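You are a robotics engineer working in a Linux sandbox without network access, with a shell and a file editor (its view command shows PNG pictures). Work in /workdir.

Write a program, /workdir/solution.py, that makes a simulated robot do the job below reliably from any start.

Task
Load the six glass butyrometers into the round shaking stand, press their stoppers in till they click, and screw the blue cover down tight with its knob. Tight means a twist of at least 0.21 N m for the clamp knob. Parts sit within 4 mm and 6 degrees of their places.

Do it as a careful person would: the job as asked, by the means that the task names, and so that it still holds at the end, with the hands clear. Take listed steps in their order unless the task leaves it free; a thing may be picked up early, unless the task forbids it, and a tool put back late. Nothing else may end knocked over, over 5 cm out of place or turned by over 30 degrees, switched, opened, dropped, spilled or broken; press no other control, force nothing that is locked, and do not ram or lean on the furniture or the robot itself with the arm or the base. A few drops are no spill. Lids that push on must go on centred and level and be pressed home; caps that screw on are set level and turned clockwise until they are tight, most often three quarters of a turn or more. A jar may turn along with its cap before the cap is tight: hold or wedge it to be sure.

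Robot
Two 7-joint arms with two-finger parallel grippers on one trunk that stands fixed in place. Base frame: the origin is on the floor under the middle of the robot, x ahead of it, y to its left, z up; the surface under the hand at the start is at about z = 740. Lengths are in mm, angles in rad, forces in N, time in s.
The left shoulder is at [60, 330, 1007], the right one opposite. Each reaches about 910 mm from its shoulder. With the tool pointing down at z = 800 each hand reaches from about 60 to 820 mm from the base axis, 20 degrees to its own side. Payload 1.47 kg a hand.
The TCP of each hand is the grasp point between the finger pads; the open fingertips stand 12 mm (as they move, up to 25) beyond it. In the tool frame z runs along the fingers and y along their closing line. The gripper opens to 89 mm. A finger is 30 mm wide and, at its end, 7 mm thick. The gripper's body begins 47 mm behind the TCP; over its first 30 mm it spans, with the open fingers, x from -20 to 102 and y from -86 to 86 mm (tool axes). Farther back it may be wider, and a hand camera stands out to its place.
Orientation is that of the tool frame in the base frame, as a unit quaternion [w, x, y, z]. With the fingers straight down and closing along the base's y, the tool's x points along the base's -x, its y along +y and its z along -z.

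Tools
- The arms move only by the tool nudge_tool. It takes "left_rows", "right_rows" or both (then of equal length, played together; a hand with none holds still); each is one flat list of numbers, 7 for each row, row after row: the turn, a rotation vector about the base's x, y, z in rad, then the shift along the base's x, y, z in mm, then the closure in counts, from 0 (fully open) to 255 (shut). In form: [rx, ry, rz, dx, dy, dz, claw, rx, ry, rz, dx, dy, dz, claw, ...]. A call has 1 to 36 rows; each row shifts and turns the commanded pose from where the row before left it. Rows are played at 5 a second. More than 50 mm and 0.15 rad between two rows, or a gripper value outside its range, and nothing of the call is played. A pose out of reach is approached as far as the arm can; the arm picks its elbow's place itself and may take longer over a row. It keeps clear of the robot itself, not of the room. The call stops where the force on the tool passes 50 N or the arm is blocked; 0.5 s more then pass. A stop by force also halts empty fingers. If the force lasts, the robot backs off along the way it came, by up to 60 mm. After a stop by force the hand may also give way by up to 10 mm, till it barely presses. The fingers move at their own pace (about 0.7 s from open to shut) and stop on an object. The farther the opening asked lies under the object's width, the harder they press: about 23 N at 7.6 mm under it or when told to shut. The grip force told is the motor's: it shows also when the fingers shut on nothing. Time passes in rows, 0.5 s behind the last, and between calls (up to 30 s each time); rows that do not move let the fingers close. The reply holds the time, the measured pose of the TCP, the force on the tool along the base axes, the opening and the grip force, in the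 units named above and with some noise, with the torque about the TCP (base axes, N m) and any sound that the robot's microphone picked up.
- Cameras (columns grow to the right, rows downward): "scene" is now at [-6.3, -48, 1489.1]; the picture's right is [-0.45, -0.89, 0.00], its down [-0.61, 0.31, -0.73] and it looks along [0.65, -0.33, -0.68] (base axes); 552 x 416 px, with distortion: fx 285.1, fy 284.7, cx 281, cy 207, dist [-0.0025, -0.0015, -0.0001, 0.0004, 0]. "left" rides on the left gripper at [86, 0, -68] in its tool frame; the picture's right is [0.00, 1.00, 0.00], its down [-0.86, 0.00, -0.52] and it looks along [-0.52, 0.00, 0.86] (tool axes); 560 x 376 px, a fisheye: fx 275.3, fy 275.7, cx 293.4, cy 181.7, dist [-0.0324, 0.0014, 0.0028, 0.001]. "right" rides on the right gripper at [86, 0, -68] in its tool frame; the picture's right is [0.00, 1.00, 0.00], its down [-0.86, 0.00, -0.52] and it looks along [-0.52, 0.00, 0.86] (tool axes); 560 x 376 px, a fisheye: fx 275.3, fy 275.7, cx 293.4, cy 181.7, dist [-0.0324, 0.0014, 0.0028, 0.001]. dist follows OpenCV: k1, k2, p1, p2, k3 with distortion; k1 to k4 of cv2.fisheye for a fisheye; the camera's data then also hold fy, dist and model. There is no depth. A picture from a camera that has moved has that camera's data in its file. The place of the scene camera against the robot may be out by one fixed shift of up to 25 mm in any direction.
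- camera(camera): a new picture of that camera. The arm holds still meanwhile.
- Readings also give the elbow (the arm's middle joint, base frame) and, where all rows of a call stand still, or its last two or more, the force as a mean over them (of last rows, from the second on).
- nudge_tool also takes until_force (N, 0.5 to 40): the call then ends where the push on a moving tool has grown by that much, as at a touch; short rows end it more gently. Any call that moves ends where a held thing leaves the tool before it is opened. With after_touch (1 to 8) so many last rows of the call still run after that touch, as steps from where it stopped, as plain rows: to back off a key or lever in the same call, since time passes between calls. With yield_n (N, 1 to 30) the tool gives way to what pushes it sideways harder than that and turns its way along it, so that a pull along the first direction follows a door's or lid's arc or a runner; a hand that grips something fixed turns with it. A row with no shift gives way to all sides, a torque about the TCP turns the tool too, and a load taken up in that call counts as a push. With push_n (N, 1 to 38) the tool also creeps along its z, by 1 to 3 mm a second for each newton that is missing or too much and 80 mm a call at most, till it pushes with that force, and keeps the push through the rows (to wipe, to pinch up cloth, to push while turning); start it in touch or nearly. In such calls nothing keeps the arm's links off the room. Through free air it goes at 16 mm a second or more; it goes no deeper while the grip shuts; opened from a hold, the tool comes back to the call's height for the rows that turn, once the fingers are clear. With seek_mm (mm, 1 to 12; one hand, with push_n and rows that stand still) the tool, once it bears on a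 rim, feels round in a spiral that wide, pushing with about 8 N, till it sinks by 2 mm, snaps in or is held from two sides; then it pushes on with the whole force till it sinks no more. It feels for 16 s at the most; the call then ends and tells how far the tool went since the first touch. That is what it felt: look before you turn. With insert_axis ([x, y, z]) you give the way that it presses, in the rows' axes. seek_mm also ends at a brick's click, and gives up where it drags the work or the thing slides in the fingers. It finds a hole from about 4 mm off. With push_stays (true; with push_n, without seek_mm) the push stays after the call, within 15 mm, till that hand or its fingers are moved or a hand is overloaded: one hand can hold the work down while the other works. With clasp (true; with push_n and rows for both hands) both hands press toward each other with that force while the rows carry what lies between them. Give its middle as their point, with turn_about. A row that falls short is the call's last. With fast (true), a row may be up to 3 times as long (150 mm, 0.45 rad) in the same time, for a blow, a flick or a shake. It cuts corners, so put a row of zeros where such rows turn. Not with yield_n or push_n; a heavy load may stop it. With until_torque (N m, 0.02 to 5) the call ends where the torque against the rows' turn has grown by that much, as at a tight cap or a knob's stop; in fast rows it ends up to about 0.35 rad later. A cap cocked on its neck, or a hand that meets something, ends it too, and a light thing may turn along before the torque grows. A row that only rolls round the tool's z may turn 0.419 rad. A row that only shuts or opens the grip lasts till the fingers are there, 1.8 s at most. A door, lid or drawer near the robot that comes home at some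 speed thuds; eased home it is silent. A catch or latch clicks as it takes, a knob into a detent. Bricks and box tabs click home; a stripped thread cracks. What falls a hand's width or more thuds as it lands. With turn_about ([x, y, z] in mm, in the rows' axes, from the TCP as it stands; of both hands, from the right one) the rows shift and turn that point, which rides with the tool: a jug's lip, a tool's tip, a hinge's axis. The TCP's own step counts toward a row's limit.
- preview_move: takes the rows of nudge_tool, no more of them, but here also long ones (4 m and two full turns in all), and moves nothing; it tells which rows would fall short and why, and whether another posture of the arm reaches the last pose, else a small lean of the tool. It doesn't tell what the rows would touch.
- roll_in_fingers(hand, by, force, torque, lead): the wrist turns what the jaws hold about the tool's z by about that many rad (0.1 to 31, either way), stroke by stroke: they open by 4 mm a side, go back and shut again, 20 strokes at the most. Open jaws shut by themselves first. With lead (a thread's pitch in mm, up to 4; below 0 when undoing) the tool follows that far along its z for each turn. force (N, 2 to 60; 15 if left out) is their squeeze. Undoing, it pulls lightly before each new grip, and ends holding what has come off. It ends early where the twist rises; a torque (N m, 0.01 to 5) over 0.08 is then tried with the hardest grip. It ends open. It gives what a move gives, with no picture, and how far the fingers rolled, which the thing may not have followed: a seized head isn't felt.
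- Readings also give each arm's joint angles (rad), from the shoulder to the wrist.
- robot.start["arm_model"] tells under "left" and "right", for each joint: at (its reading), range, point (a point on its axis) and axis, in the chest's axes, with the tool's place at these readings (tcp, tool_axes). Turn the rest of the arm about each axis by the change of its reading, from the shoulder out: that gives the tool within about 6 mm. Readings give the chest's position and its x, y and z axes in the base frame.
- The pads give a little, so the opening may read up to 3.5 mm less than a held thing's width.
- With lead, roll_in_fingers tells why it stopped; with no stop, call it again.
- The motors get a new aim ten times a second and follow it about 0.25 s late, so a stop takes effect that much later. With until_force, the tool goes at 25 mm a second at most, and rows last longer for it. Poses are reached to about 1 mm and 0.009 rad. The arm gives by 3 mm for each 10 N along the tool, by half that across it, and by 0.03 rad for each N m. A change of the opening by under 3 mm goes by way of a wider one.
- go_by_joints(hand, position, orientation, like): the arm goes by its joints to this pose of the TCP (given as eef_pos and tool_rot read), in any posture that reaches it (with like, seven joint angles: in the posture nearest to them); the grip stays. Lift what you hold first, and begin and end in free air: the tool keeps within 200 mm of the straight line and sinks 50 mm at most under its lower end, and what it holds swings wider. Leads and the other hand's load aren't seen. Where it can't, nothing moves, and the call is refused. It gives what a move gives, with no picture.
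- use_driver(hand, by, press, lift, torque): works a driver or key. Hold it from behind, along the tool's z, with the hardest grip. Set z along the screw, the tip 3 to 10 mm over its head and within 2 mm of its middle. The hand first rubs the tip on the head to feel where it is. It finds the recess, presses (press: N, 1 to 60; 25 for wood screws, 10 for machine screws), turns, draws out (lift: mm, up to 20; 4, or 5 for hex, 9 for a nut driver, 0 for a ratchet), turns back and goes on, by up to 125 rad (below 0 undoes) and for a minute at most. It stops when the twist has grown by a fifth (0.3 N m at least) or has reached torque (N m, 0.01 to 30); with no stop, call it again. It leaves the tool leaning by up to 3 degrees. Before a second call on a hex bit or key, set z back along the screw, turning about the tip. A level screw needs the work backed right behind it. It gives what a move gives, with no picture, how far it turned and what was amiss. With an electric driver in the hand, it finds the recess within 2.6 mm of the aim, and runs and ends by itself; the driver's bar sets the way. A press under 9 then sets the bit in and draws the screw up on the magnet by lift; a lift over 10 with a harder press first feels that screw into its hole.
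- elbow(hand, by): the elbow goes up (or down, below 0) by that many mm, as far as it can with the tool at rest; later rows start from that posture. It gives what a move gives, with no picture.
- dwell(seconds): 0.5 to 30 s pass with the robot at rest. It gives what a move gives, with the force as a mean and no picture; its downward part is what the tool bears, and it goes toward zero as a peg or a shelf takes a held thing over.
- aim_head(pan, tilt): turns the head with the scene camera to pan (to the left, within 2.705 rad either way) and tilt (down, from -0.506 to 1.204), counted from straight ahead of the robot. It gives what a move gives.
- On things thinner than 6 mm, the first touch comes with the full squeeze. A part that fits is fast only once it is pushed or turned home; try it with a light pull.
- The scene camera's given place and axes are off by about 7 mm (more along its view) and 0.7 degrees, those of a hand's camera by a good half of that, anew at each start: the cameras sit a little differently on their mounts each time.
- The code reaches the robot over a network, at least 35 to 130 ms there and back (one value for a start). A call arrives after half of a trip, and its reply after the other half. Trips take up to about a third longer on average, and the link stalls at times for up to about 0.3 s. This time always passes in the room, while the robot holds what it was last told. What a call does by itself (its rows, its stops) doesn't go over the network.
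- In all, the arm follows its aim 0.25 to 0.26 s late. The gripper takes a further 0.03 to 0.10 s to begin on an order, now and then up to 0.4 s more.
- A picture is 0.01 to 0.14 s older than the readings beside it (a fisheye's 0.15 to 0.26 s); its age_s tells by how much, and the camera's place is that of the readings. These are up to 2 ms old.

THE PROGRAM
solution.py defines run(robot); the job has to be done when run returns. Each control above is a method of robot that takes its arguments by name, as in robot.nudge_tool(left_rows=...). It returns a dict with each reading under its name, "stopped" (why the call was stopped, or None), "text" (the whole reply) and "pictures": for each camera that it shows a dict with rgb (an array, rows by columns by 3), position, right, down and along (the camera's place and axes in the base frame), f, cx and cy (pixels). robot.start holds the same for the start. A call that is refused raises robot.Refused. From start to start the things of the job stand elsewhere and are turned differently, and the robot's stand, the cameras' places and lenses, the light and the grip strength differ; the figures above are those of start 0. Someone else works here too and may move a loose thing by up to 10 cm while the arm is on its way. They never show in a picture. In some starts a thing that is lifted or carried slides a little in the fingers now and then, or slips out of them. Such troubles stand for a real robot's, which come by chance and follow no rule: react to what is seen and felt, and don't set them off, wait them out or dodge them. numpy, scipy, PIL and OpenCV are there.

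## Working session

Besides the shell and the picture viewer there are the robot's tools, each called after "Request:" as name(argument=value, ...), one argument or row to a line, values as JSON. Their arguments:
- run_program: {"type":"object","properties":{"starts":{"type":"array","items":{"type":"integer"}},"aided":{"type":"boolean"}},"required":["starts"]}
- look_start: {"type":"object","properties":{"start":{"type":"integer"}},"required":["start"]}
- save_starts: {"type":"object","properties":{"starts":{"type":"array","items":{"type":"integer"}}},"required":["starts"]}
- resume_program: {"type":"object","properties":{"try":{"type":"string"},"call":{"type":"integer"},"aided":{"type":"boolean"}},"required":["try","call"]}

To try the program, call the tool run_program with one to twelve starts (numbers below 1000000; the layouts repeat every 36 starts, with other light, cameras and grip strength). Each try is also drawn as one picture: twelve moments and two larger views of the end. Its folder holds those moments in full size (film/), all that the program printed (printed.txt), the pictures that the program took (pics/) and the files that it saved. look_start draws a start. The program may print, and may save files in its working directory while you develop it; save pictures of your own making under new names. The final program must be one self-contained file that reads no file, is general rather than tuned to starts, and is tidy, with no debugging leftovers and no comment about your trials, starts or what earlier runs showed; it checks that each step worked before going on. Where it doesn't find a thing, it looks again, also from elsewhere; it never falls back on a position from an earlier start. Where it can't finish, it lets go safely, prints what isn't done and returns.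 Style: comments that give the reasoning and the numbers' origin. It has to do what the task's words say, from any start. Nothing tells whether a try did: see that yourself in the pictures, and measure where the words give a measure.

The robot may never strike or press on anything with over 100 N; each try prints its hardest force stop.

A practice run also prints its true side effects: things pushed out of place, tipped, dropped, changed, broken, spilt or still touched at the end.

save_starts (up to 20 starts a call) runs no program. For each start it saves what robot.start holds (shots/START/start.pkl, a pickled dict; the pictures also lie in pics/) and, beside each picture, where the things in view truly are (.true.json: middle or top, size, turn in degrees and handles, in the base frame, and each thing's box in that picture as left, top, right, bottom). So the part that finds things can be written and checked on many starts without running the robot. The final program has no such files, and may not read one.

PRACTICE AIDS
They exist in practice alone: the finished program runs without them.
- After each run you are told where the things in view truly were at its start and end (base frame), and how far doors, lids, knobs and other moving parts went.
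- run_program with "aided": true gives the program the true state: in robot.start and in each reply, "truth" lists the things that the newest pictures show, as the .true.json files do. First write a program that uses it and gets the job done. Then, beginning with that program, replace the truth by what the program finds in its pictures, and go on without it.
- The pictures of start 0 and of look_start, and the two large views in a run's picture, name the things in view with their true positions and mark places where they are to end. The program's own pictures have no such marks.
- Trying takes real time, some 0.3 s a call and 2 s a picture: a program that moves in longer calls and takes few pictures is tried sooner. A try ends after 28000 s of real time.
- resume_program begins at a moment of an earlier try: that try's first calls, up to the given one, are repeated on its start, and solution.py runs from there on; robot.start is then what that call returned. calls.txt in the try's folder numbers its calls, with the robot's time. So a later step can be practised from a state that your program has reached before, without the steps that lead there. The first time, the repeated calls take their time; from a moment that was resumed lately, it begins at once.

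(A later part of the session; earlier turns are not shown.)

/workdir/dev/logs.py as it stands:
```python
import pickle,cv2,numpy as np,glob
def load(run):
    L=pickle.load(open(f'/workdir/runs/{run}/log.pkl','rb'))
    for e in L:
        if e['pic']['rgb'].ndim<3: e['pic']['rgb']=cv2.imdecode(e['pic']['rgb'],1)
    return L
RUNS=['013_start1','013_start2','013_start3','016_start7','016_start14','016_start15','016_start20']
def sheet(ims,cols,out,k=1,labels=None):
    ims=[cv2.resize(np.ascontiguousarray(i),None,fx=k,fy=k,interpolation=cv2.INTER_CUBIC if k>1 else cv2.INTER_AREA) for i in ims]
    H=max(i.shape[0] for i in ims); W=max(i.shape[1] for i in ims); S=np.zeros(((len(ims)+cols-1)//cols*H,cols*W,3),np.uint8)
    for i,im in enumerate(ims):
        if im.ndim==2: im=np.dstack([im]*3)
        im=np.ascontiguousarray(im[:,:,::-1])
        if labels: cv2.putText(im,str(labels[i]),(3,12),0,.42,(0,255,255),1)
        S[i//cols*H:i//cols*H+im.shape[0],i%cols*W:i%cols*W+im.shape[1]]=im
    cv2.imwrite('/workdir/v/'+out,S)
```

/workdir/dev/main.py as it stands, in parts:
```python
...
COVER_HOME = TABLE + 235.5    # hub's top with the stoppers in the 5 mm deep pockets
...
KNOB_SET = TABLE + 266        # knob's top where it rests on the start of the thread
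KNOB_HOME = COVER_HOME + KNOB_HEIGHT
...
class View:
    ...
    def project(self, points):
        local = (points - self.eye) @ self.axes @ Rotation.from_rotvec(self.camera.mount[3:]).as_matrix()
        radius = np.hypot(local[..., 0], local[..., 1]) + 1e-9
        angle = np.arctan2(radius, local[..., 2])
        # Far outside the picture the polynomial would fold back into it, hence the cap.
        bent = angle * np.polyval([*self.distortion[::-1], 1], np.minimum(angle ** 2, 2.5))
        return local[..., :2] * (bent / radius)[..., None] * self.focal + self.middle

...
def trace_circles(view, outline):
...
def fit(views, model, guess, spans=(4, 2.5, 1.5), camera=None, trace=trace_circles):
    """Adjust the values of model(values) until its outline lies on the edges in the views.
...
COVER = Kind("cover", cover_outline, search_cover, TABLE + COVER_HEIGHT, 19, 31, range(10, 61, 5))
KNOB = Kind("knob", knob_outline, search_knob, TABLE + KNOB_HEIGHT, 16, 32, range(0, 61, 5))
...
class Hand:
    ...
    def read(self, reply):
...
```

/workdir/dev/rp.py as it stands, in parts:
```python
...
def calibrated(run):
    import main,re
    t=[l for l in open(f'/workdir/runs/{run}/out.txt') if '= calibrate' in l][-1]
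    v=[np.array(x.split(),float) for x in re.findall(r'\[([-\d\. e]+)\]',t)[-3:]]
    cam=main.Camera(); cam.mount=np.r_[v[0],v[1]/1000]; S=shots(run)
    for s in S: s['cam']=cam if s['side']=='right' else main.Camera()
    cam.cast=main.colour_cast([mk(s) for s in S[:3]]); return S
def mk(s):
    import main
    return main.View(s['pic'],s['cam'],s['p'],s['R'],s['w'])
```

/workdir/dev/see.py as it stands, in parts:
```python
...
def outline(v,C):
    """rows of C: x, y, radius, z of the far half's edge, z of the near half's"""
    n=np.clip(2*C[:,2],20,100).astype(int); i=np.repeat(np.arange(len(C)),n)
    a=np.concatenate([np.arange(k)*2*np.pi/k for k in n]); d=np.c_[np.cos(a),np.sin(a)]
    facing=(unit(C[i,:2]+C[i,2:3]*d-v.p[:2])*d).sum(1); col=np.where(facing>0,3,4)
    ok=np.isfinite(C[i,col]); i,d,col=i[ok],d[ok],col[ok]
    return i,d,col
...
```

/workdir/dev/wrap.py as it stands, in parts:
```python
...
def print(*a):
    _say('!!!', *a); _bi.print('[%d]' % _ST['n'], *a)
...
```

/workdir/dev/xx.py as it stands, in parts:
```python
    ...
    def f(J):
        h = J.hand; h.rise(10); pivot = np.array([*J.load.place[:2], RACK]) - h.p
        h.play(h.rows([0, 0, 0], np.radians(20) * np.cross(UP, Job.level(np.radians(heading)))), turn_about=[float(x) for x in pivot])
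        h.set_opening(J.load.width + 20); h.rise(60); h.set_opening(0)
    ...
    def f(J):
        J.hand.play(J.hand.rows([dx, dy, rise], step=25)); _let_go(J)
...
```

```bash
cd /workdir/dev && cat > u9.py <<'E'
from rp import *
import main
from main import *
import re
for run in sorted(glob.glob('/workdir/runs/034_*')+glob.glob('/workdir/runs/024_*')):
    run=run.split('/')[-1]
    try: S=calibrated(run)
    except Exception as e: print(run,'skip',e); continue
    txt=open(f'/workdir/runs/{run}/out.txt').read().split('\n')
    stands=[(int(l[1:].split()[0]),np.array(re.search(r'stand \[(.*?)\]',l)[1].split(),float)) for l in txt if ' stand [' in l and '=' in l]
    o=[]
    for s in S:
        if not s['tag'].endswith('height_of'): continue
        kind=COVER if 'fit_cover' in s['tag'] else KNOB
        top=COVER_HOME if kind is COVER else KNOB_HOME if 'screw' in s['tag'] else (KNOB_SET+KNOB_HOME)/2
        st=[x for i,x in stands if i<=s['i']][-1]; v=mk(s)
        t=[t for t in s['truth'] if t['name']==('stand cover' if kind is COVER else 'clamp knob')]
        m=lambda p: kind.outline(*p)
        a=fit([v],m,[*st,top],(10,5,2.5,1.5))
        b=max((fit([v],m,[*st,top+d],(5,2.5,1.5)) for d in (-4,0,4,8)),key=lambda f:f.support)
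        o.append('%s true %s old %.1f(%.2f) new %.1f(%.2f)'%(kind.name,t and t[0]['foot_top_z'][1],a.values[2],a.support,b.values[2],b.support))
    print(run,' | '.join(o))
E
python u9.py
```

```text
024_start2 cover true 975.0 old 979.4(0.62) new 979.4(0.62) | knob true 998.0 old 999.3(0.95) new 999.3(0.95)
024_start26 cover true 975.0 old 975.4(0.97) new 975.4(0.97) | knob true 998.0 old 998.7(0.97) new 998.7(0.97)
024_start27 cover true 975.0 old 975.6(1.00) new 975.6(1.00) | knob true 998.0 old 998.8(0.95) new 998.9(0.97)
024_start29 cover true 975.0 old 975.0(0.98) new 975.0(0.98) | knob true 998.0 old 998.4(0.98) new 998.4(0.98)
024_start3 cover true 975.0 old 975.8(0.98) new 975.8(0.98) | knob true 998.0 old 999.5(1.00) new 999.5(1.00)
024_start30 cover true 975.0 old 974.9(0.97) new 974.9(0.97) | knob true 998.0 old 999.4(0.97) new 999.4(0.97)
024_start31 cover true 975.0 old 975.9(0.99) new 975.9(0.99) | knob true 998.0 old 998.7(0.95) new 998.7(0.95)
024_start32 cover true 975.0 old 975.4(0.97) new 975.4(0.97) | knob true 998.0 old 999.0(0.94) new 999.0(0.94)
024_start33 cover true 975.0 old 975.5(0.92) new 975.5(0.92) | knob true 998.0 old 998.8(0.97) new 998.8(0.97)
024_start34 cover true 975.0 old 975.2(1.00) new 975.2(1.00) | knob true 998.0 old 999.3(0.90) new 999.2(0.90)
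024_start35 cover true 976.0 old 975.4(0.96) new 975.4(0.96) | knob true 998.0 old 999.1(0.97) new 999.1(0.97)
024_start4 cover true 975.0 old 975.7(1.00) new 975.6(1.00) | knob true 998.0 old 998.7(0.97) new 998.7(0.97)
034_start36 cover true 975.0 old 975.5(0.95) new 975.5(0.95) | knob true 998.0 old 998.9(0.94) new 998.9(0.94)
034_start37 cover true 975.0 old 975.6(0.99) new 975.6(0.99) | knob true 1004.0 old 1008.7(0.59) new 1004.9(0.80) | knob true 998.0 old 999.0(0.92) new 999.0(0.92)
034_start38 cover true 975.0 old 983.9(0.55) new 975.4(0.98) | knob true 998.0 old 999.5(0.93) new 999.5(0.93)
034_start39 cover true 975.0 old 975.4(1.00) new 975.4(1.00) | knob true 998.0 old 998.7(0.98) new 998.7(0.98)
034_start40 cover true 975.0 old 975.4(0.98) new 975.4(0.98) | knob true 998.0 old 999.1(0.89) new 999.1(0.89)
034_start41 cover true 975.0 old 975.3(1.00) new 975.3(1.00) | knob true 998.0 old 998.2(0.97) new 998.2(0.97)
034_start42 cover true 975.0 old 975.1(0.94) new 975.1(0.94) | knob true 998.0 old 998.5(0.98) new 998.5(0.98)
034_start43 cover true 976.0 old 975.6(1.00) new 975.6(1.00) | knob true 998.0 old 998.4(0.97) new 998.4(0.98)
034_start44 cover true 975.0 old 975.9(0.97) new 975.9(0.97) | knob true 998.0 old 999.4(0.97) new 999.4(0.97)
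034_start45 cover true 975.0 old 975.4(0.97) new 975.4(0.97) | knob true 998.0 old 998.5(0.98) new 998.5(0.98)
034_start50 cover true 976.0 old 975.0(0.97) new 975.0(0.97) | knob true 998.0 old 998.6(0.91) new 998.6(0.91)
034_start58 cover true 975.0 old 975.4(0.98) new 975.4(0.98) | knob true 998.0 old 999.1(0.90) new 999.1(0.90)
```

```bash
cd /workdir/dev && cat > u10.py <<'E'
from rp import *
from main import *
import re
ims=[]
for run in ('024_start2','034_start38'):
    S=calibrated(run)
    s=[s for s in S if s['tag'].endswith('fit_cover/height_of')][0]; v=mk(s)
    t=[t for t in s['truth'] if t['name']=='stand cover'][0]; print(t['centre'],t['tilt'],s['p'])
    txt=open(f'/workdir/runs/{run}/out.txt').read().split('\n')
    st=[np.array(re.search(r'stand \[(.*?)\]',l)[1].split(),float) for l in txt if ' stand [' in l and '=' in l and int(l[1:].split()[0])<=s['i']][-1]
    m=lambda p: COVER.outline(*p)
    for d in (-4,-2,0,2,4):
        for sp in ((5,2.5,1.5),(3,1.5)): print(st,d,sp,fit([v],m,[*st,COVER_HOME+d],sp))
    im=cv2.resize(s['pic']['rgb'][...,::-1],None,fx=1.8,fy=1.8)
    loc,n=trace_circles(v,m([*st,COVER_HOME]))
    for p in v.project(loc(m([*st,COVER_HOME]))): cv2.circle(im,tuple(int(x) for x in (p+.5)*1.8),1,(0,255,255),-1)
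    ims.append(im)
cv2.imwrite('/workdir/v/a.png',np.vstack(ims))
E
python u10.py
```

```text
[662.0, -411.0, 960.0] 0 [ 652.3 -411.  1022.3]
[ 661.5 -410.6] -4 (5, 2.5, 1.5) Fit(values=array([ 661.7 , -410.36,  975.61]), support=np.float64(0.34375), seen=np.int64(64))
[ 661.5 -410.6] -4 (3, 1.5) Fit(values=array([ 664.5 , -410.6 ,  974.53]), support=np.float64(0.2698412698412698), seen=np.int64(63))
[ 661.5 -410.6] -2 (5, 2.5, 1.5) Fit(values=array([ 661.35, -410.24,  975.88]), support=np.float64(0.9661016949152542), seen=np.int64(59))
[ 661.5 -410.6] -2 (3, 1.5) Fit(values=array([ 661.4 , -410.23,  975.79]), support=np.float64(0.95), seen=np.int64(60))
[ 661.5 -410.6] 0 (5, 2.5, 1.5) Fit(values=array([ 659.95, -411.43,  979.37]), support=np.float64(0.6229508196721312), seen=np.int64(61))
[ 661.5 -410.6] 0 (3, 1.5) Fit(values=array([ 661.34, -410.25,  975.91]), support=np.float64(0.95), seen=np.int64(60))
[ 661.5 -410.6] 2 (5, 2.5, 1.5) Fit(values=array([ 659.96, -411.43,  979.37]), support=np.float64(0.6229508196721312), seen=np.int64(61))
[ 661.5 -410.6] 2 (3, 1.5) Fit(values=array([ 661.35, -410.24,  975.88]), support=np.float64(0.9322033898305084), seen=np.int64(59))
[ 661.5 -410.6] 4 (5, 2.5, 1.5) Fit(values=array([ 659.95, -411.43,  979.37]), support=np.float64(0.6229508196721312), seen=np.int64(61))
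[ 661.5 -410.6] 4 (3, 1.5) Fit(values=array([ 661.33, -410.24,  975.91]), support=np.float64(0.9333333333333333), seen=np.int64(60))
[661.0, -412.0, 960.0] 0 [ 651.4 -411.9 1022.1]
[ 661.5 -410.7] -4 (5, 2.5, 1.5) Fit(values=array([ 660.69, -410.78,  975.44]), support=np.float64(0.9841269841269841), seen=np.int64(63))
[ 661.5 -410.7] -4 (3, 1.5) Fit(values=array([ 661.09, -410.78,  974.8 ]), support=np.float64(0.875), seen=np.int64(64))
[ 661.5 -410.7] -2 (5, 2.5, 1.5) Fit(values=array([ 660.67, -410.79,  975.47]), support=np.float64(0.9838709677419355), seen=np.int64(62))
[ 661.5 -410.7] -2 (3, 1.5) Fit(values=array([ 660.67, -410.79,  975.46]), support=np.float64(0.9838709677419355), seen=np.int64(62))
[ 661.5 -410.7] 0 (5, 2.5, 1.5) Fit(values=array([ 660.67, -410.79,  975.47]), support=np.float64(0.9838709677419355), seen=np.int64(62))
[ 661.5 -410.7] 0 (3, 1.5) Fit(values=array([ 660.68, -410.79,  975.46]), support=np.float64(0.9838709677419355), seen=np.int64(62))
[ 661.5 -410.7] 2 (5, 2.5, 1.5) Fit(values=array([ 660.67, -410.79,  975.47]), support=np.float64(0.9838709677419355), seen=np.int64(62))
[ 661.5 -410.7] 2 (3, 1.5) Fit(values=array([ 660.72, -410.78,  975.42]), support=np.float64(0.9682539682539683), seen=np.int64(63))
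[ 661.5 -410.7] 4 (5, 2.5, 1.5) Fit(values=array([ 660.68, -410.79,  975.46]), support=np.float64(0.9838709677419355), seen=np.int64(62))
[ 661.5 -410.7] 4 (3, 1.5) Fit(values=array([ 660.92, -410.83,  975.1 ]), support=np.float64(0.9538461538461539), seen=np.int64(65))
```

View /workdir/v/a.png

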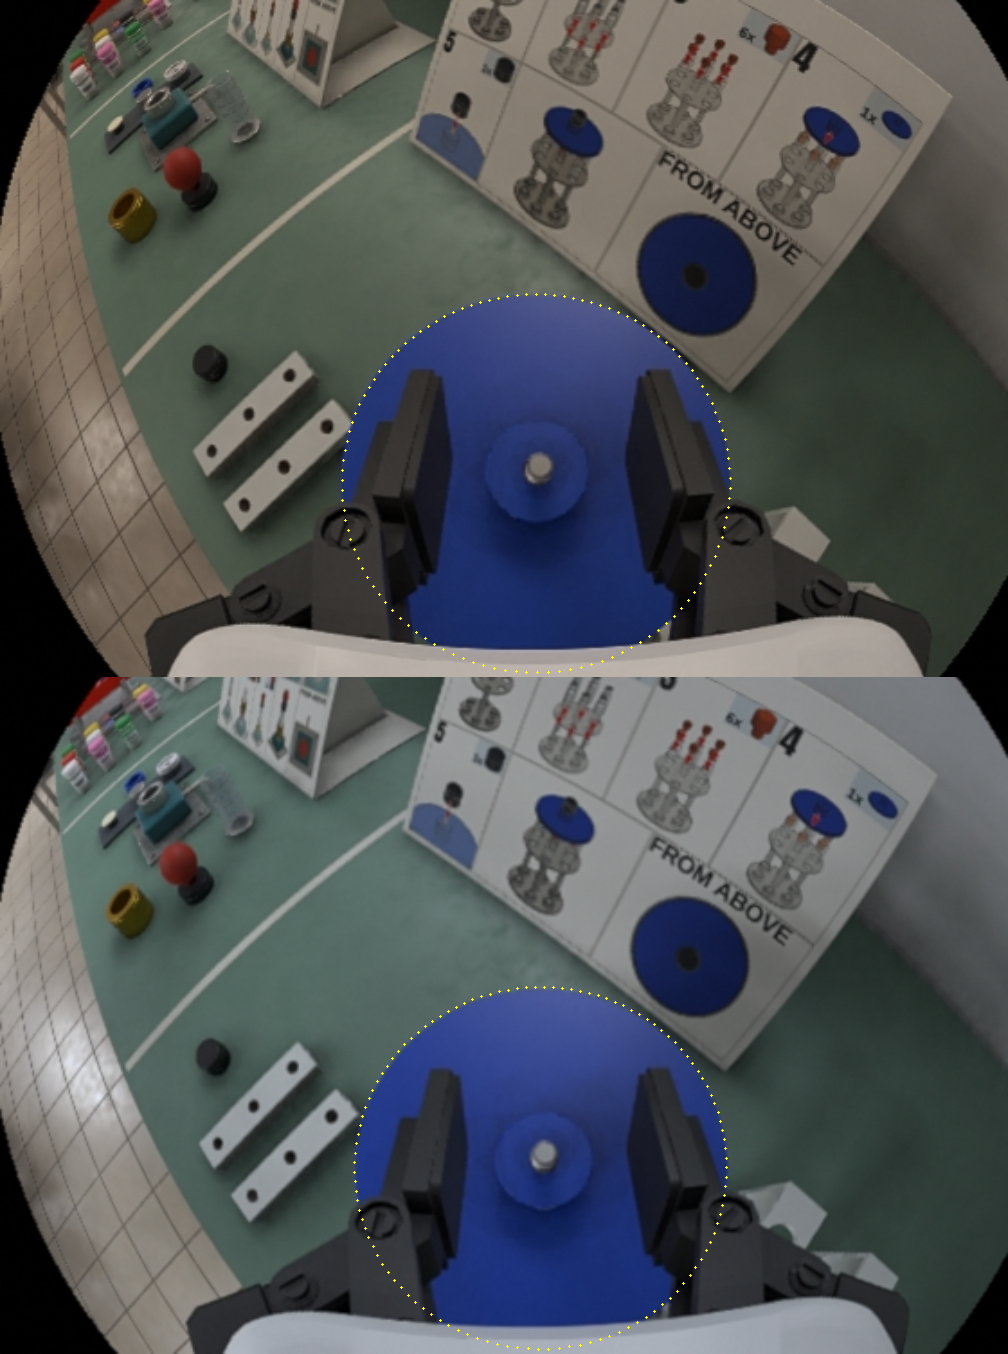

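```bash
cd /workdir/dev && grep -n "support" main.py | cut -c1-170
```

```text
577:Fit = namedtuple("Fit", "values support seen")
644:    best = max(fits, key=lambda found: found.support)
645:    return (pivot + best.values, unit(best.values)) if best.support > SURE else None
673:    best = max(filter(rests, fits), key=lambda found: found.support, default=None)
674:    if best is None or best.support < STILL_THERE:      # the trays may hide much of it
719:        if found.support > STILL_THERE and abs(sixfold) > 0.4 * shade.std():
1024:                fits.append(sorted(single, key=lambda found: found.support)[-2])
1025:        best = max(fits, key=lambda found: found.support, default=None)
1026:        return best.values if best and best.support > STILL_THERE else None
1042:        sightings = [(view, holes_in(view, found.values)) for view, found in singles if found.support > STILL_THERE]
1063:        if sum(c.support > SURE and np.linalg.norm((c.values - self.stand)[:2]) < 1.5 for c in checks) < len(views) - 2:
1079:            for found in sorted((fit_part(views, kind, xy) for xy in guesses[:count + 14]), key=lambda f: -f.support):
1084:                if found.support > SURE and upright and not among(xy, places, 15) and len(places) < count:
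1137:        if found.support < STILL_THERE or np.linalg.norm(found.values[:2] - self.stand[:2]) > 5:
1144:        if found.seen > 100 and (found.support < 0.3 or np.linalg.norm(found.values[:2] - self.stand[:2]) > 6):
1186:        best = max(fits, key=lambda found: found.support, default=None)
1187:        if best is None or best.support < STILL_THERE:
1247:        if found.support > STILL_THERE:
1250:        return found.support > STILL_THERE
1488:        if found.support < STILL_THERE:
1493:        return np.array([f.values[2] if f.support > STILL_THERE else np.inf for f in fits])
1559:        if found.support < STILL_THERE or np.linalg.norm(found.values[:2] - self.stand[:2]) > 5:
```

```bash
cd /workdir; wc -l dev/main.py; sed -n 1,420p dev/main.py
```

```text
1651 dev/main.py
"""Load six butyrometers into the shaking stand, stopper them and clamp the cover on.

The right hand does the work and finds everything with its own camera.  The left
hand only lends its camera, to see the pockets in the underside of the cover.

All parts are round and stand upright, so each is modelled as a few level circles.
A coarse search by colour or by edges proposes places; fitting the circles to the
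edges in the pictures then measures and confirms them.

Every step is checked.  A failed check raises Trouble: the hand puts back what it
holds, looks over the table anew and takes that step again.  A part that has slipped
out of the fingers is searched for and stood upright before it is used.

Lengths are in mm and in the base frame.  Angles are in rad, but the azimuth and
tilt of the tool are in degrees.
"""
from collections import namedtuple
from contextlib import suppress

import cv2
import numpy as np
from scipy.ndimage import distance_transform_edt, gaussian_filter, map_coordinates, maximum_filter, spline_filter
from scipy.optimize import least_squares
from scipy.spatial.transform import Rotation


class Trouble(Exception):
    """A step did not go as it should."""


# ---------------------------------------------------------------- the parts
# The table's height is given.  The sizes of the parts are as measured in
# calibrated pictures and by touch.

TABLE = 740.0
TRAY = TABLE + 18             # top of the stoppers' trays
RACK = TABLE + 123.5          # upper plate of the tubes' racks
PLATE = TABLE + 126.2         # upper plate of the stand
POST_TOP = TABLE + 203        # the 16 mm post in its middle ...
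STUD_TOP = TABLE + 250        # ... goes on as an 8 mm stud
HOLE_CIRCLE = 52.0            # radius on which its six holes lie
TUBE_TOP = TABLE + 196        # the same in the rack and in the stand
TUBE_LENGTH = 190.0
STOPPER_HOME = TUBE_TOP + 14  # top of a stopper that has clicked in
STOPPER_LENGTH = 26.0
COVER_HEIGHT = 30.0           # up to the top of its hub
COVER_HOME = TABLE + 235.5    # hub's top with the stoppers in the 5 mm deep pockets
KNOB_HEIGHT = 23.0
KNOB_SET = TABLE + 266        # knob's top where it rests on the start of the thread
KNOB_HOME = COVER_HOME + KNOB_HEIGHT
THREAD_PITCH = 1.25           # M8
TWIST = 0.29                  # N m: the 0.21 asked for, and four times the sensor's noise

EMPTY, LOADED, STOPPERED = range(3)   # what a hole of the stand holds
UP = np.array([0.0, 0, 1])

# An outline has a row for each circle: x, y, radius, height of the half that is
# farther from the camera, height of the nearer half.  An upright cylinder seen
# from above is bounded by the far half of its top and the near half of its foot.
UNSEEN = np.nan


def tube_outline(x, y, top):
    """Top of the milk, top of the tan layer under it, and the rack's hole."""
    return np.array([[x, y, 10.65, top - 27.1, top - 27.1],
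                     [x, y, 10.5, UNSEEN, top - 61],
                     [x, y, 13.0, UNSEEN, RACK]])


def stopper_outline(x, y, top):
    return np.array([[x, y, 10.0, top - 2, top - 13.7]])


def cover_outline(x, y, top):
    return np.array([[x, y, 71.8, top - 21, top - 21.4]])


def underside_outline(x, y, bottom):
    return np.array([[x, y, 72.0, bottom, bottom + 7]])


def knob_outline(x, y, top):
    return np.array([[x, y, 15.9, top - 2.6, top - 22.8]])


def hole_places(stand):
    angles = stand[2] + np.arange(6) * np.pi / 3
    return stand[:2] + HOLE_CIRCLE * np.c_[np.cos(angles), np.sin(angles)]


def stand_outline(stand, holes):
    """The stand at (x, y, turn), with what its holes hold."""
    rows = [[stand[0], stand[1], 72.0, PLATE, UNSEEN]]
    for (x, y), held in zip(hole_places(stand), holes):
        rows.append([x, y, 12.5, UNSEEN, PLATE])
        if held == LOADED:
            rows.extend(tube_outline(x, y, TUBE_TOP)[:2])
        elif held == STOPPERED:
            rows.extend(stopper_outline(x, y, STOPPER_HOME))
    return np.array(rows)


# ---------------------------------------------------------------- reach and room

# From the arm model: the shoulder, the length from the TCP back to the flange's
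# pivot, the wrist's sideways step there, and the stretched arm up to the wrist.
SHOULDER = np.array([60.0, -330.0, 1007.0])
HAND_LENGTH, WRIST_STEP, ARM_LENGTH = 246.8, 76.0, 648.8
TABLE_REACH = 880             # so far from the shoulder these reach a thing on the table
FINGERTIP = 24.0              # so far beyond the TCP the half shut fingers end
FINGER_HALF_WIDTH = 15.0
FULL_OPENING = 89.0
CRUISE = STUD_TOP + 50        # TCP height at which fingers and a small load clear the stud

# Middle and half side of the square of table that the right arm can work on.
WORK_MIDDLE, WORK_HALF = np.array([660.0, -350.0]), 380


def unit(v):
    return v / (np.linalg.norm(v, axis=-1, keepdims=True) + 1e-9)


def among(xy, places, radius):
    return any(np.linalg.norm(place - xy) < radius for place in places)


def lean(azimuth, tilt):
    """Tool pointing down, its camera towards the azimuth, its fingers swung that way by tilt."""
    return Rotation.from_euler("ZY", [azimuth, -tilt], degrees=True).as_matrix() @ np.diag([1.0, -1, -1])


def hand_boxes(opening):
    """One side of the gripper as boxes in the tool frame (low corner, high corner).

    Five boxes for the finger and its links, three for the body, one for the plug
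    at its back and one for the camera.
    """
    h = opening / 2
    return np.array([[-15, h, -18, 15, h + 7, 24], [-9, h + 7, -20, 9, h + 14, 14],
                     [-13, h + 3, -55, 13, h + 19, -13], [-9, h + 19, -45, 9, h + 36, -22],
                     [-9, h + 36, -70, 9, h + 54, -33], [-20, -1, -62, 20, 58, -48],
                     [-25, -1, -75, 25, 58, -62], [-38, -1, -150, 38, 58, -75],
                     [-58, -1, -115, -20, 25, -72], [20, -1, -110, 104, 25, -47]], float)


def pivot_and_wrist(p, R):
    axis = R[:, 2]
    pivot = p - HAND_LENGTH * axis
    inward = SHOULDER - pivot
    return pivot, pivot + WRIST_STEP * unit(inward - axis * (inward @ axis))


def spare_reach(p, R):
    return ARM_LENGTH - np.linalg.norm(pivot_and_wrist(p, R)[1] - SHOULDER)


def within_reach(p, R, spare=6):
    """p, drawn level towards the shoulder until the arm reaches it with this much to spare."""
    p = np.array(p, float)
    step = 2 * unit((SHOULDER - p) * [1, 1, 0])
    for _ in range(200):
        if spare_reach(p, R) >= spare:
            break
        p += step
    return p


def rod(xy, radius, foot, top):
    """An upright obstacle as balls: rows of x, y, z, radius."""
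    last = top - 0.6 * radius
    return np.array([[*xy[:2], z, radius] for z in [*np.arange(foot, last, radius), last]])


def drum(xy, radius, top):
    """The wall of a wide round obstacle, as balls.  It goes down to the table even
    where the thing overhangs, since the hand comes from above."""
    angles = np.linspace(0, 2 * np.pi, 28, endpoint=False)
    ring = xy[:2] + (radius - 8) * np.c_[np.cos(angles), np.sin(angles)]
    return np.array([[x, y, z, 8] for z in np.arange(top - 6, TABLE, -16) for x, y in ring])


def hand_gap(p, R, opening, balls):
    local = (balls[:, :3] - p) @ R
    local[:, 1] = np.abs(local[:, 1])
    boxes = hand_boxes(opening)
    outside = np.maximum(np.maximum(boxes[:, :3] - local[:, None], local[:, None] - boxes[:, 3:]), 0)
    return (np.linalg.norm(outside, axis=2).min(1) - balls[:, 3]).min(initial=np.inf)


def arm_gap(p, R, balls):
    """Room round the wrist and the end of the forearm, which are taken as five balls."""
    pivot, wrist = pivot_and_wrist(p, R)
    back = unit(SHOULDER - wrist)
    arm = np.array([[*(pivot + 60 * R[:, 2]), 48], [*pivot, 62], [*wrist, 75],
                    [*(wrist + 70 * back), 75], [*(wrist + 140 * back), 70]])
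    return (np.linalg.norm(balls[:, None, :3] - arm[:, :3], axis=2) - arm[:, 3] - balls[:, 3:]).min(initial=np.inf)


def over_tips(point, R):
    """How high a point of the tool frame is over the lowest corner of the fingers."""
    return R[2] @ (point - [0, 0, FINGERTIP]) + FINGER_HALF_WIDTH * abs(R[2, 0])


def grasp_point(xy, tip, R):
    """The TCP that sets the pads astride the upright axis at xy, their lowest corner at height tip."""
    # The part of the pads that reaches lowest: 16 mm beyond the TCP, and farther back with more tilt.
    pad = R @ [-np.clip(np.degrees(np.arcsin(R[2, 0])) / 4, -8, 8), 0, 16]
    return np.array([xy[0] - pad[0], xy[1] - pad[1], tip + over_tips(np.zeros(3), R)])


# A place that the hand must get to: the fingertips' height there, how far it must
# be able to rise from it, and the obstacles around it.
Spot = namedtuple("Spot", "xy tip rise balls")


def ease(spot, opening, R):
    """Above 0 where the pose is possible; about 1 with 25 mm of reach to spare, 12 mm
    of room at the hand and 30 mm at the arm, whose elbow the robot places itself."""
    p = grasp_point(spot.xy, spot.tip, R)
    margins = np.array([min(spare_reach(p, R), spare_reach(p + [0, 0, spot.rise], R)) / 25,
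                        hand_gap(p, R, opening, spot.balls) / 12, arm_gap(p, R, spot.balls) / 30])
    worst = min(margins.min(), 1)
    return worst + 0.1 * np.minimum(margins, 1.6).sum() if worst > 0 else worst - 1


def choose_leans(spots, opening, tilts):
    """An orientation for each spot, all of one tilt, so that a part stays upright between them."""
    azimuths = np.arange(-80, 61, 10)     # what the last joint's range allows
    best, best_score = None, -np.inf
    for tilt in tilts:
        eases = np.array([[ease(spot, opening, lean(a, tilt)) for a in azimuths] for spot in spots])
        # Other things being equal: little tilt, and the camera facing away from the shoulder.
        scores = eases - 0.0025 * tilt - 0.0008 * np.abs(azimuths + 20)
        score = scores.max(1).min() + 0.1 * scores.max(1).sum()
        if eases.max(1).min() > 0 and score > best_score:
            best, best_score = [lean(azimuths[i], tilt) for i in scores.argmax(1)], score
    if best is None:
        raise Trouble("the hand has no reach or no room for this")
    return best


Hold = namedtuple("Hold", "ease xy axis tilt R")


def holds(spot, opening, axis):
    """The easiest hold on a part with this axis, for each angle between the tool and that axis.

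    The fingers close level and square to the axis.  Tilted by under -32 degrees the
    camera would meet the table, by over 62 the gripper's back.
    """
    best = {}
    for azimuth in range(-120, 61, 5):     # half a turn, all that the last joint allows
        along, across, down = axis @ lean(azimuth, 0)
        slant = np.degrees(np.arctan2(-along, -down))
        for angle in range(-180, 180, 10):
            tilt = (angle + slant + 180) % 360 - 180
            if abs(across) < 0.09 and -32 < tilt < 62:      # the pads straighten 5 degrees of skew
                R = lean(azimuth, tilt)
                hold = Hold(ease(spot, opening, R) - 0.0025 * abs(tilt), spot.xy, axis, tilt, R)
                if hold.ease > (best[angle].ease if angle in best else 0):
                    best[angle] = hold
    return best


def easiest_move(here, goals):
    """The two holds that take a part from here to one of the goals in one grip, or None.

    It is taken with the tool tilted forward only: taken the other way, a low part
    would sit at the very corner of the pads that is uppermost when it is put down.
    """
    angles = {angle for angle, hold in here.items() if hold.tilt > -6}
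    pairs = [(here[angle], there[angle]) for there in goals for angle in angles & there.keys()]
    return max(pairs, key=lambda pair: min(pair[0].ease, pair[1].ease), default=None)


def pad_points(limits):
    """Where between the pads a thing can be held, the deepest place first, so that for each
    (orientation, height) in limits the fingers reach no more than that below it."""
    def depth(point):
        return min(FINGERTIP - point[2], FINGER_HALF_WIDTH - abs(point[0]))

    points = [np.array([x, 0.0, z]) for z in range(14, 22) for x in sorted(range(-11, 12), key=abs)]
    return sorted((p for p in points if all(over_tips(p, R) <= height for R, height in limits)), key=depth, reverse=True)


def detour(start, end, posts, reachable):
    """A way point that takes a hanging tube from start to end, wide of the posts (x, y, radius)."""
    def gap(a, b):
        along = np.clip((posts[:, :2] - a) @ (b - a) / max((b - a) @ (b - a), 1e-9), 0, 1)
        return (np.linalg.norm(a + along[:, None] * (b - a) - posts[:, :2], axis=1) - posts[:, 2]).min()

    def merit(via):
        # 28 mm from the tube's axis is room enough; beyond that the shorter way wins.
        length = np.linalg.norm(via - start) + np.linalg.norm(end - via)
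        return min(gap(start, via), gap(via, end), 28) - 0.02 * length

    options = grid((start + end) / 2, 140, 10, 0)[..., :2].reshape(-1, 2)
    for via in sorted(options, key=merit, reverse=True):
        if reachable(via) and min(gap(start, via), gap(via, end)) > 14:
            return via
    raise Trouble("there is no free way for the tube")


# ---------------------------------------------------------------- seeing

class Camera:
    """What is learnt about a hand camera."""
    PLACE = np.array([86.0, 0, -68])      # in the tool frame, as given

    def __init__(self):
        self.mount = np.zeros(6)          # shift and turn against its given pose, in its own axes
        self.cast = np.zeros(3)           # colour cast, as logarithms


class View:
    """A fisheye picture, and which of its pixels show the room rather than the hand."""

    def __init__(self, picture, camera, p, R, opening):
        self.camera, self.p, self.R, self.opening = camera, p, R, opening
        self.place = np.array(picture["position"], float)
        self.axes = Rotation.from_matrix(np.array([picture[k] for k in ("right", "down", "along")]).T).as_matrix()
        self.focal = np.array([picture["f"], picture["fy"]])
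        self.middle = np.array([picture["cx"], picture["cy"]])
        self.distortion = picture["dist"]
        rgb = picture["rgb"].astype(np.float32)
        # Square roots even out the grain, the power 1.5 leaves a blurred edge in its true
        # place, and differences of logarithms don't depend on the brightness.
        self.tone = np.sqrt(rgb)
        self.splines = [spline_filter(rgb[..., c] ** 1.5) for c in range(3)]
        self.log = np.log(cv2.GaussianBlur(rgb, (0, 0), 0.7) + 4)
        self.mask_hand()

    def mask_hand(self):
        free = np.zeros(self.tone.shape[:2], np.uint8)
        cv2.circle(free, tuple(int(c) for c in self.middle), int(1.03 * self.focal[0]), 1, -1)  # the lens's circle
        free[[0, -1]] = free[:, [0, -1]] = 0
        lattice = np.stack(np.meshgrid(*[[0, 0.5, 1]] * 3), -1).reshape(-1, 3)
        for box in hand_boxes(self.opening)[:7]:
            for side in (1, -1):
                corners = self.project(self.p + (box[:3] + lattice * (box[3:] - box[:3])) * [1, side, 1] @ self.R.T)
                cv2.fillConvexPoly(free, cv2.convexHull(corners.round().astype(np.int32)), 0)
        self.free = cv2.erode(free, np.ones((5, 5))).astype(np.float32)

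    @property
    def eye(self):
        return self.place + self.axes @ self.camera.mount[:3]

    def project(self, points):
        local = (points - self.eye) @ self.axes @ Rotation.from_rotvec(self.camera.mount[3:]).as_matrix()
        radius = np.hypot(local[..., 0], local[..., 1]) + 1e-9
        angle = np.arctan2(radius, local[..., 2])
        # Far outside the picture the polynomial would fold back into it, hence the cap.
        bent = angle * np.polyval([*self.distortion[::-1], 1], np.minimum(angle ** 2, 2.5))
        return local[..., :2] * (bent / radius)[..., None] * self.focal + self.middle

    def sample(self, image, points):
        """The image's values at a 2-D array of points, and whether each point is in sight."""
        pixels = self.project(points).astype(np.float32)
        return cv2.remap(image, pixels, None, cv2.INTER_LINEAR), cv2.remap(self.free, pixels, None, cv2.INTER_NEAREST)

    def colours(self):
        return np.moveaxis(self.log - self.camera.cast.astype(np.float32), 2, 0)


def ramp(value, low, high):
    return np.clip((value - low) / (high - low), 0, 1)


# Colour maps, from 0 to 1.  Each ramp lies about midway between the part's colour
# and its surroundings', in logarithms of the white-balanced channels.
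TABLE_TINT = np.array([-0.175, 0, -0.115])    # the green mat against the gripper's white housing


def orange(view):
    r, g, b = view.colours()
    return ramp(r - g, 0.35, 0.55) * ramp(g - b, 0.15, 0.35)


def blue(view):
    r, g, b = view.colours()
    return ramp(b - np.maximum(r, g), 0.12, 0.3)


def green(view):
    r, g, b = view.colours()
    return ramp(g - (r + b) / 2, 0.06, 0.1) * ramp(g - r, 0.0, 0.05)


def black(view):
    """Darker than the mat, and neither its shade nor the cover's deep blue."""
    r, g, b = view.colours()
    mat = green(view)
    lit = view.log[..., 1][mat * view.free > 0.9]
    return ramp((np.median(lit) if lit.size else 0) - view.log.max(2), 0.1, 0.5) * (1 - mat) * ramp(b - r, 0.4, 0.2)


def white(view):
    return ramp(np.ptp(view.colours(), axis=0), 0.3, 0.15) * (1 - green(view))


def tan(view):
    """How much yellower than grey, leaving out the stoppers' orange."""
    r, g, b = view.colours()
    return np.where(r - g > 0.35, 0, np.minimum(r, g) - b)


def colour_cast(views):
    """The mat covers over half of the table, so the greener half of the table is mat."""
    samples = [view.sample(view.log, grid(WORK_MIDDLE, WORK_HALF, 8, TABLE)) for view in views]
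    tints = np.vstack([values[seen > 0] for values, seen in samples])
    tints -= tints[:, 1:2].copy()
    return np.median(tints[tints.sum(1) <= np.median(tints.sum(1))], 0) - TABLE_TINT


def grid(middle, half, step, z):
    steps = np.arange(-half, half + step / 2, step)
    x, y = np.meshgrid(middle[0] + steps, middle[1] + steps, indexing="ij")
    return np.stack([x, y, np.full_like(x, z)], -1)
```

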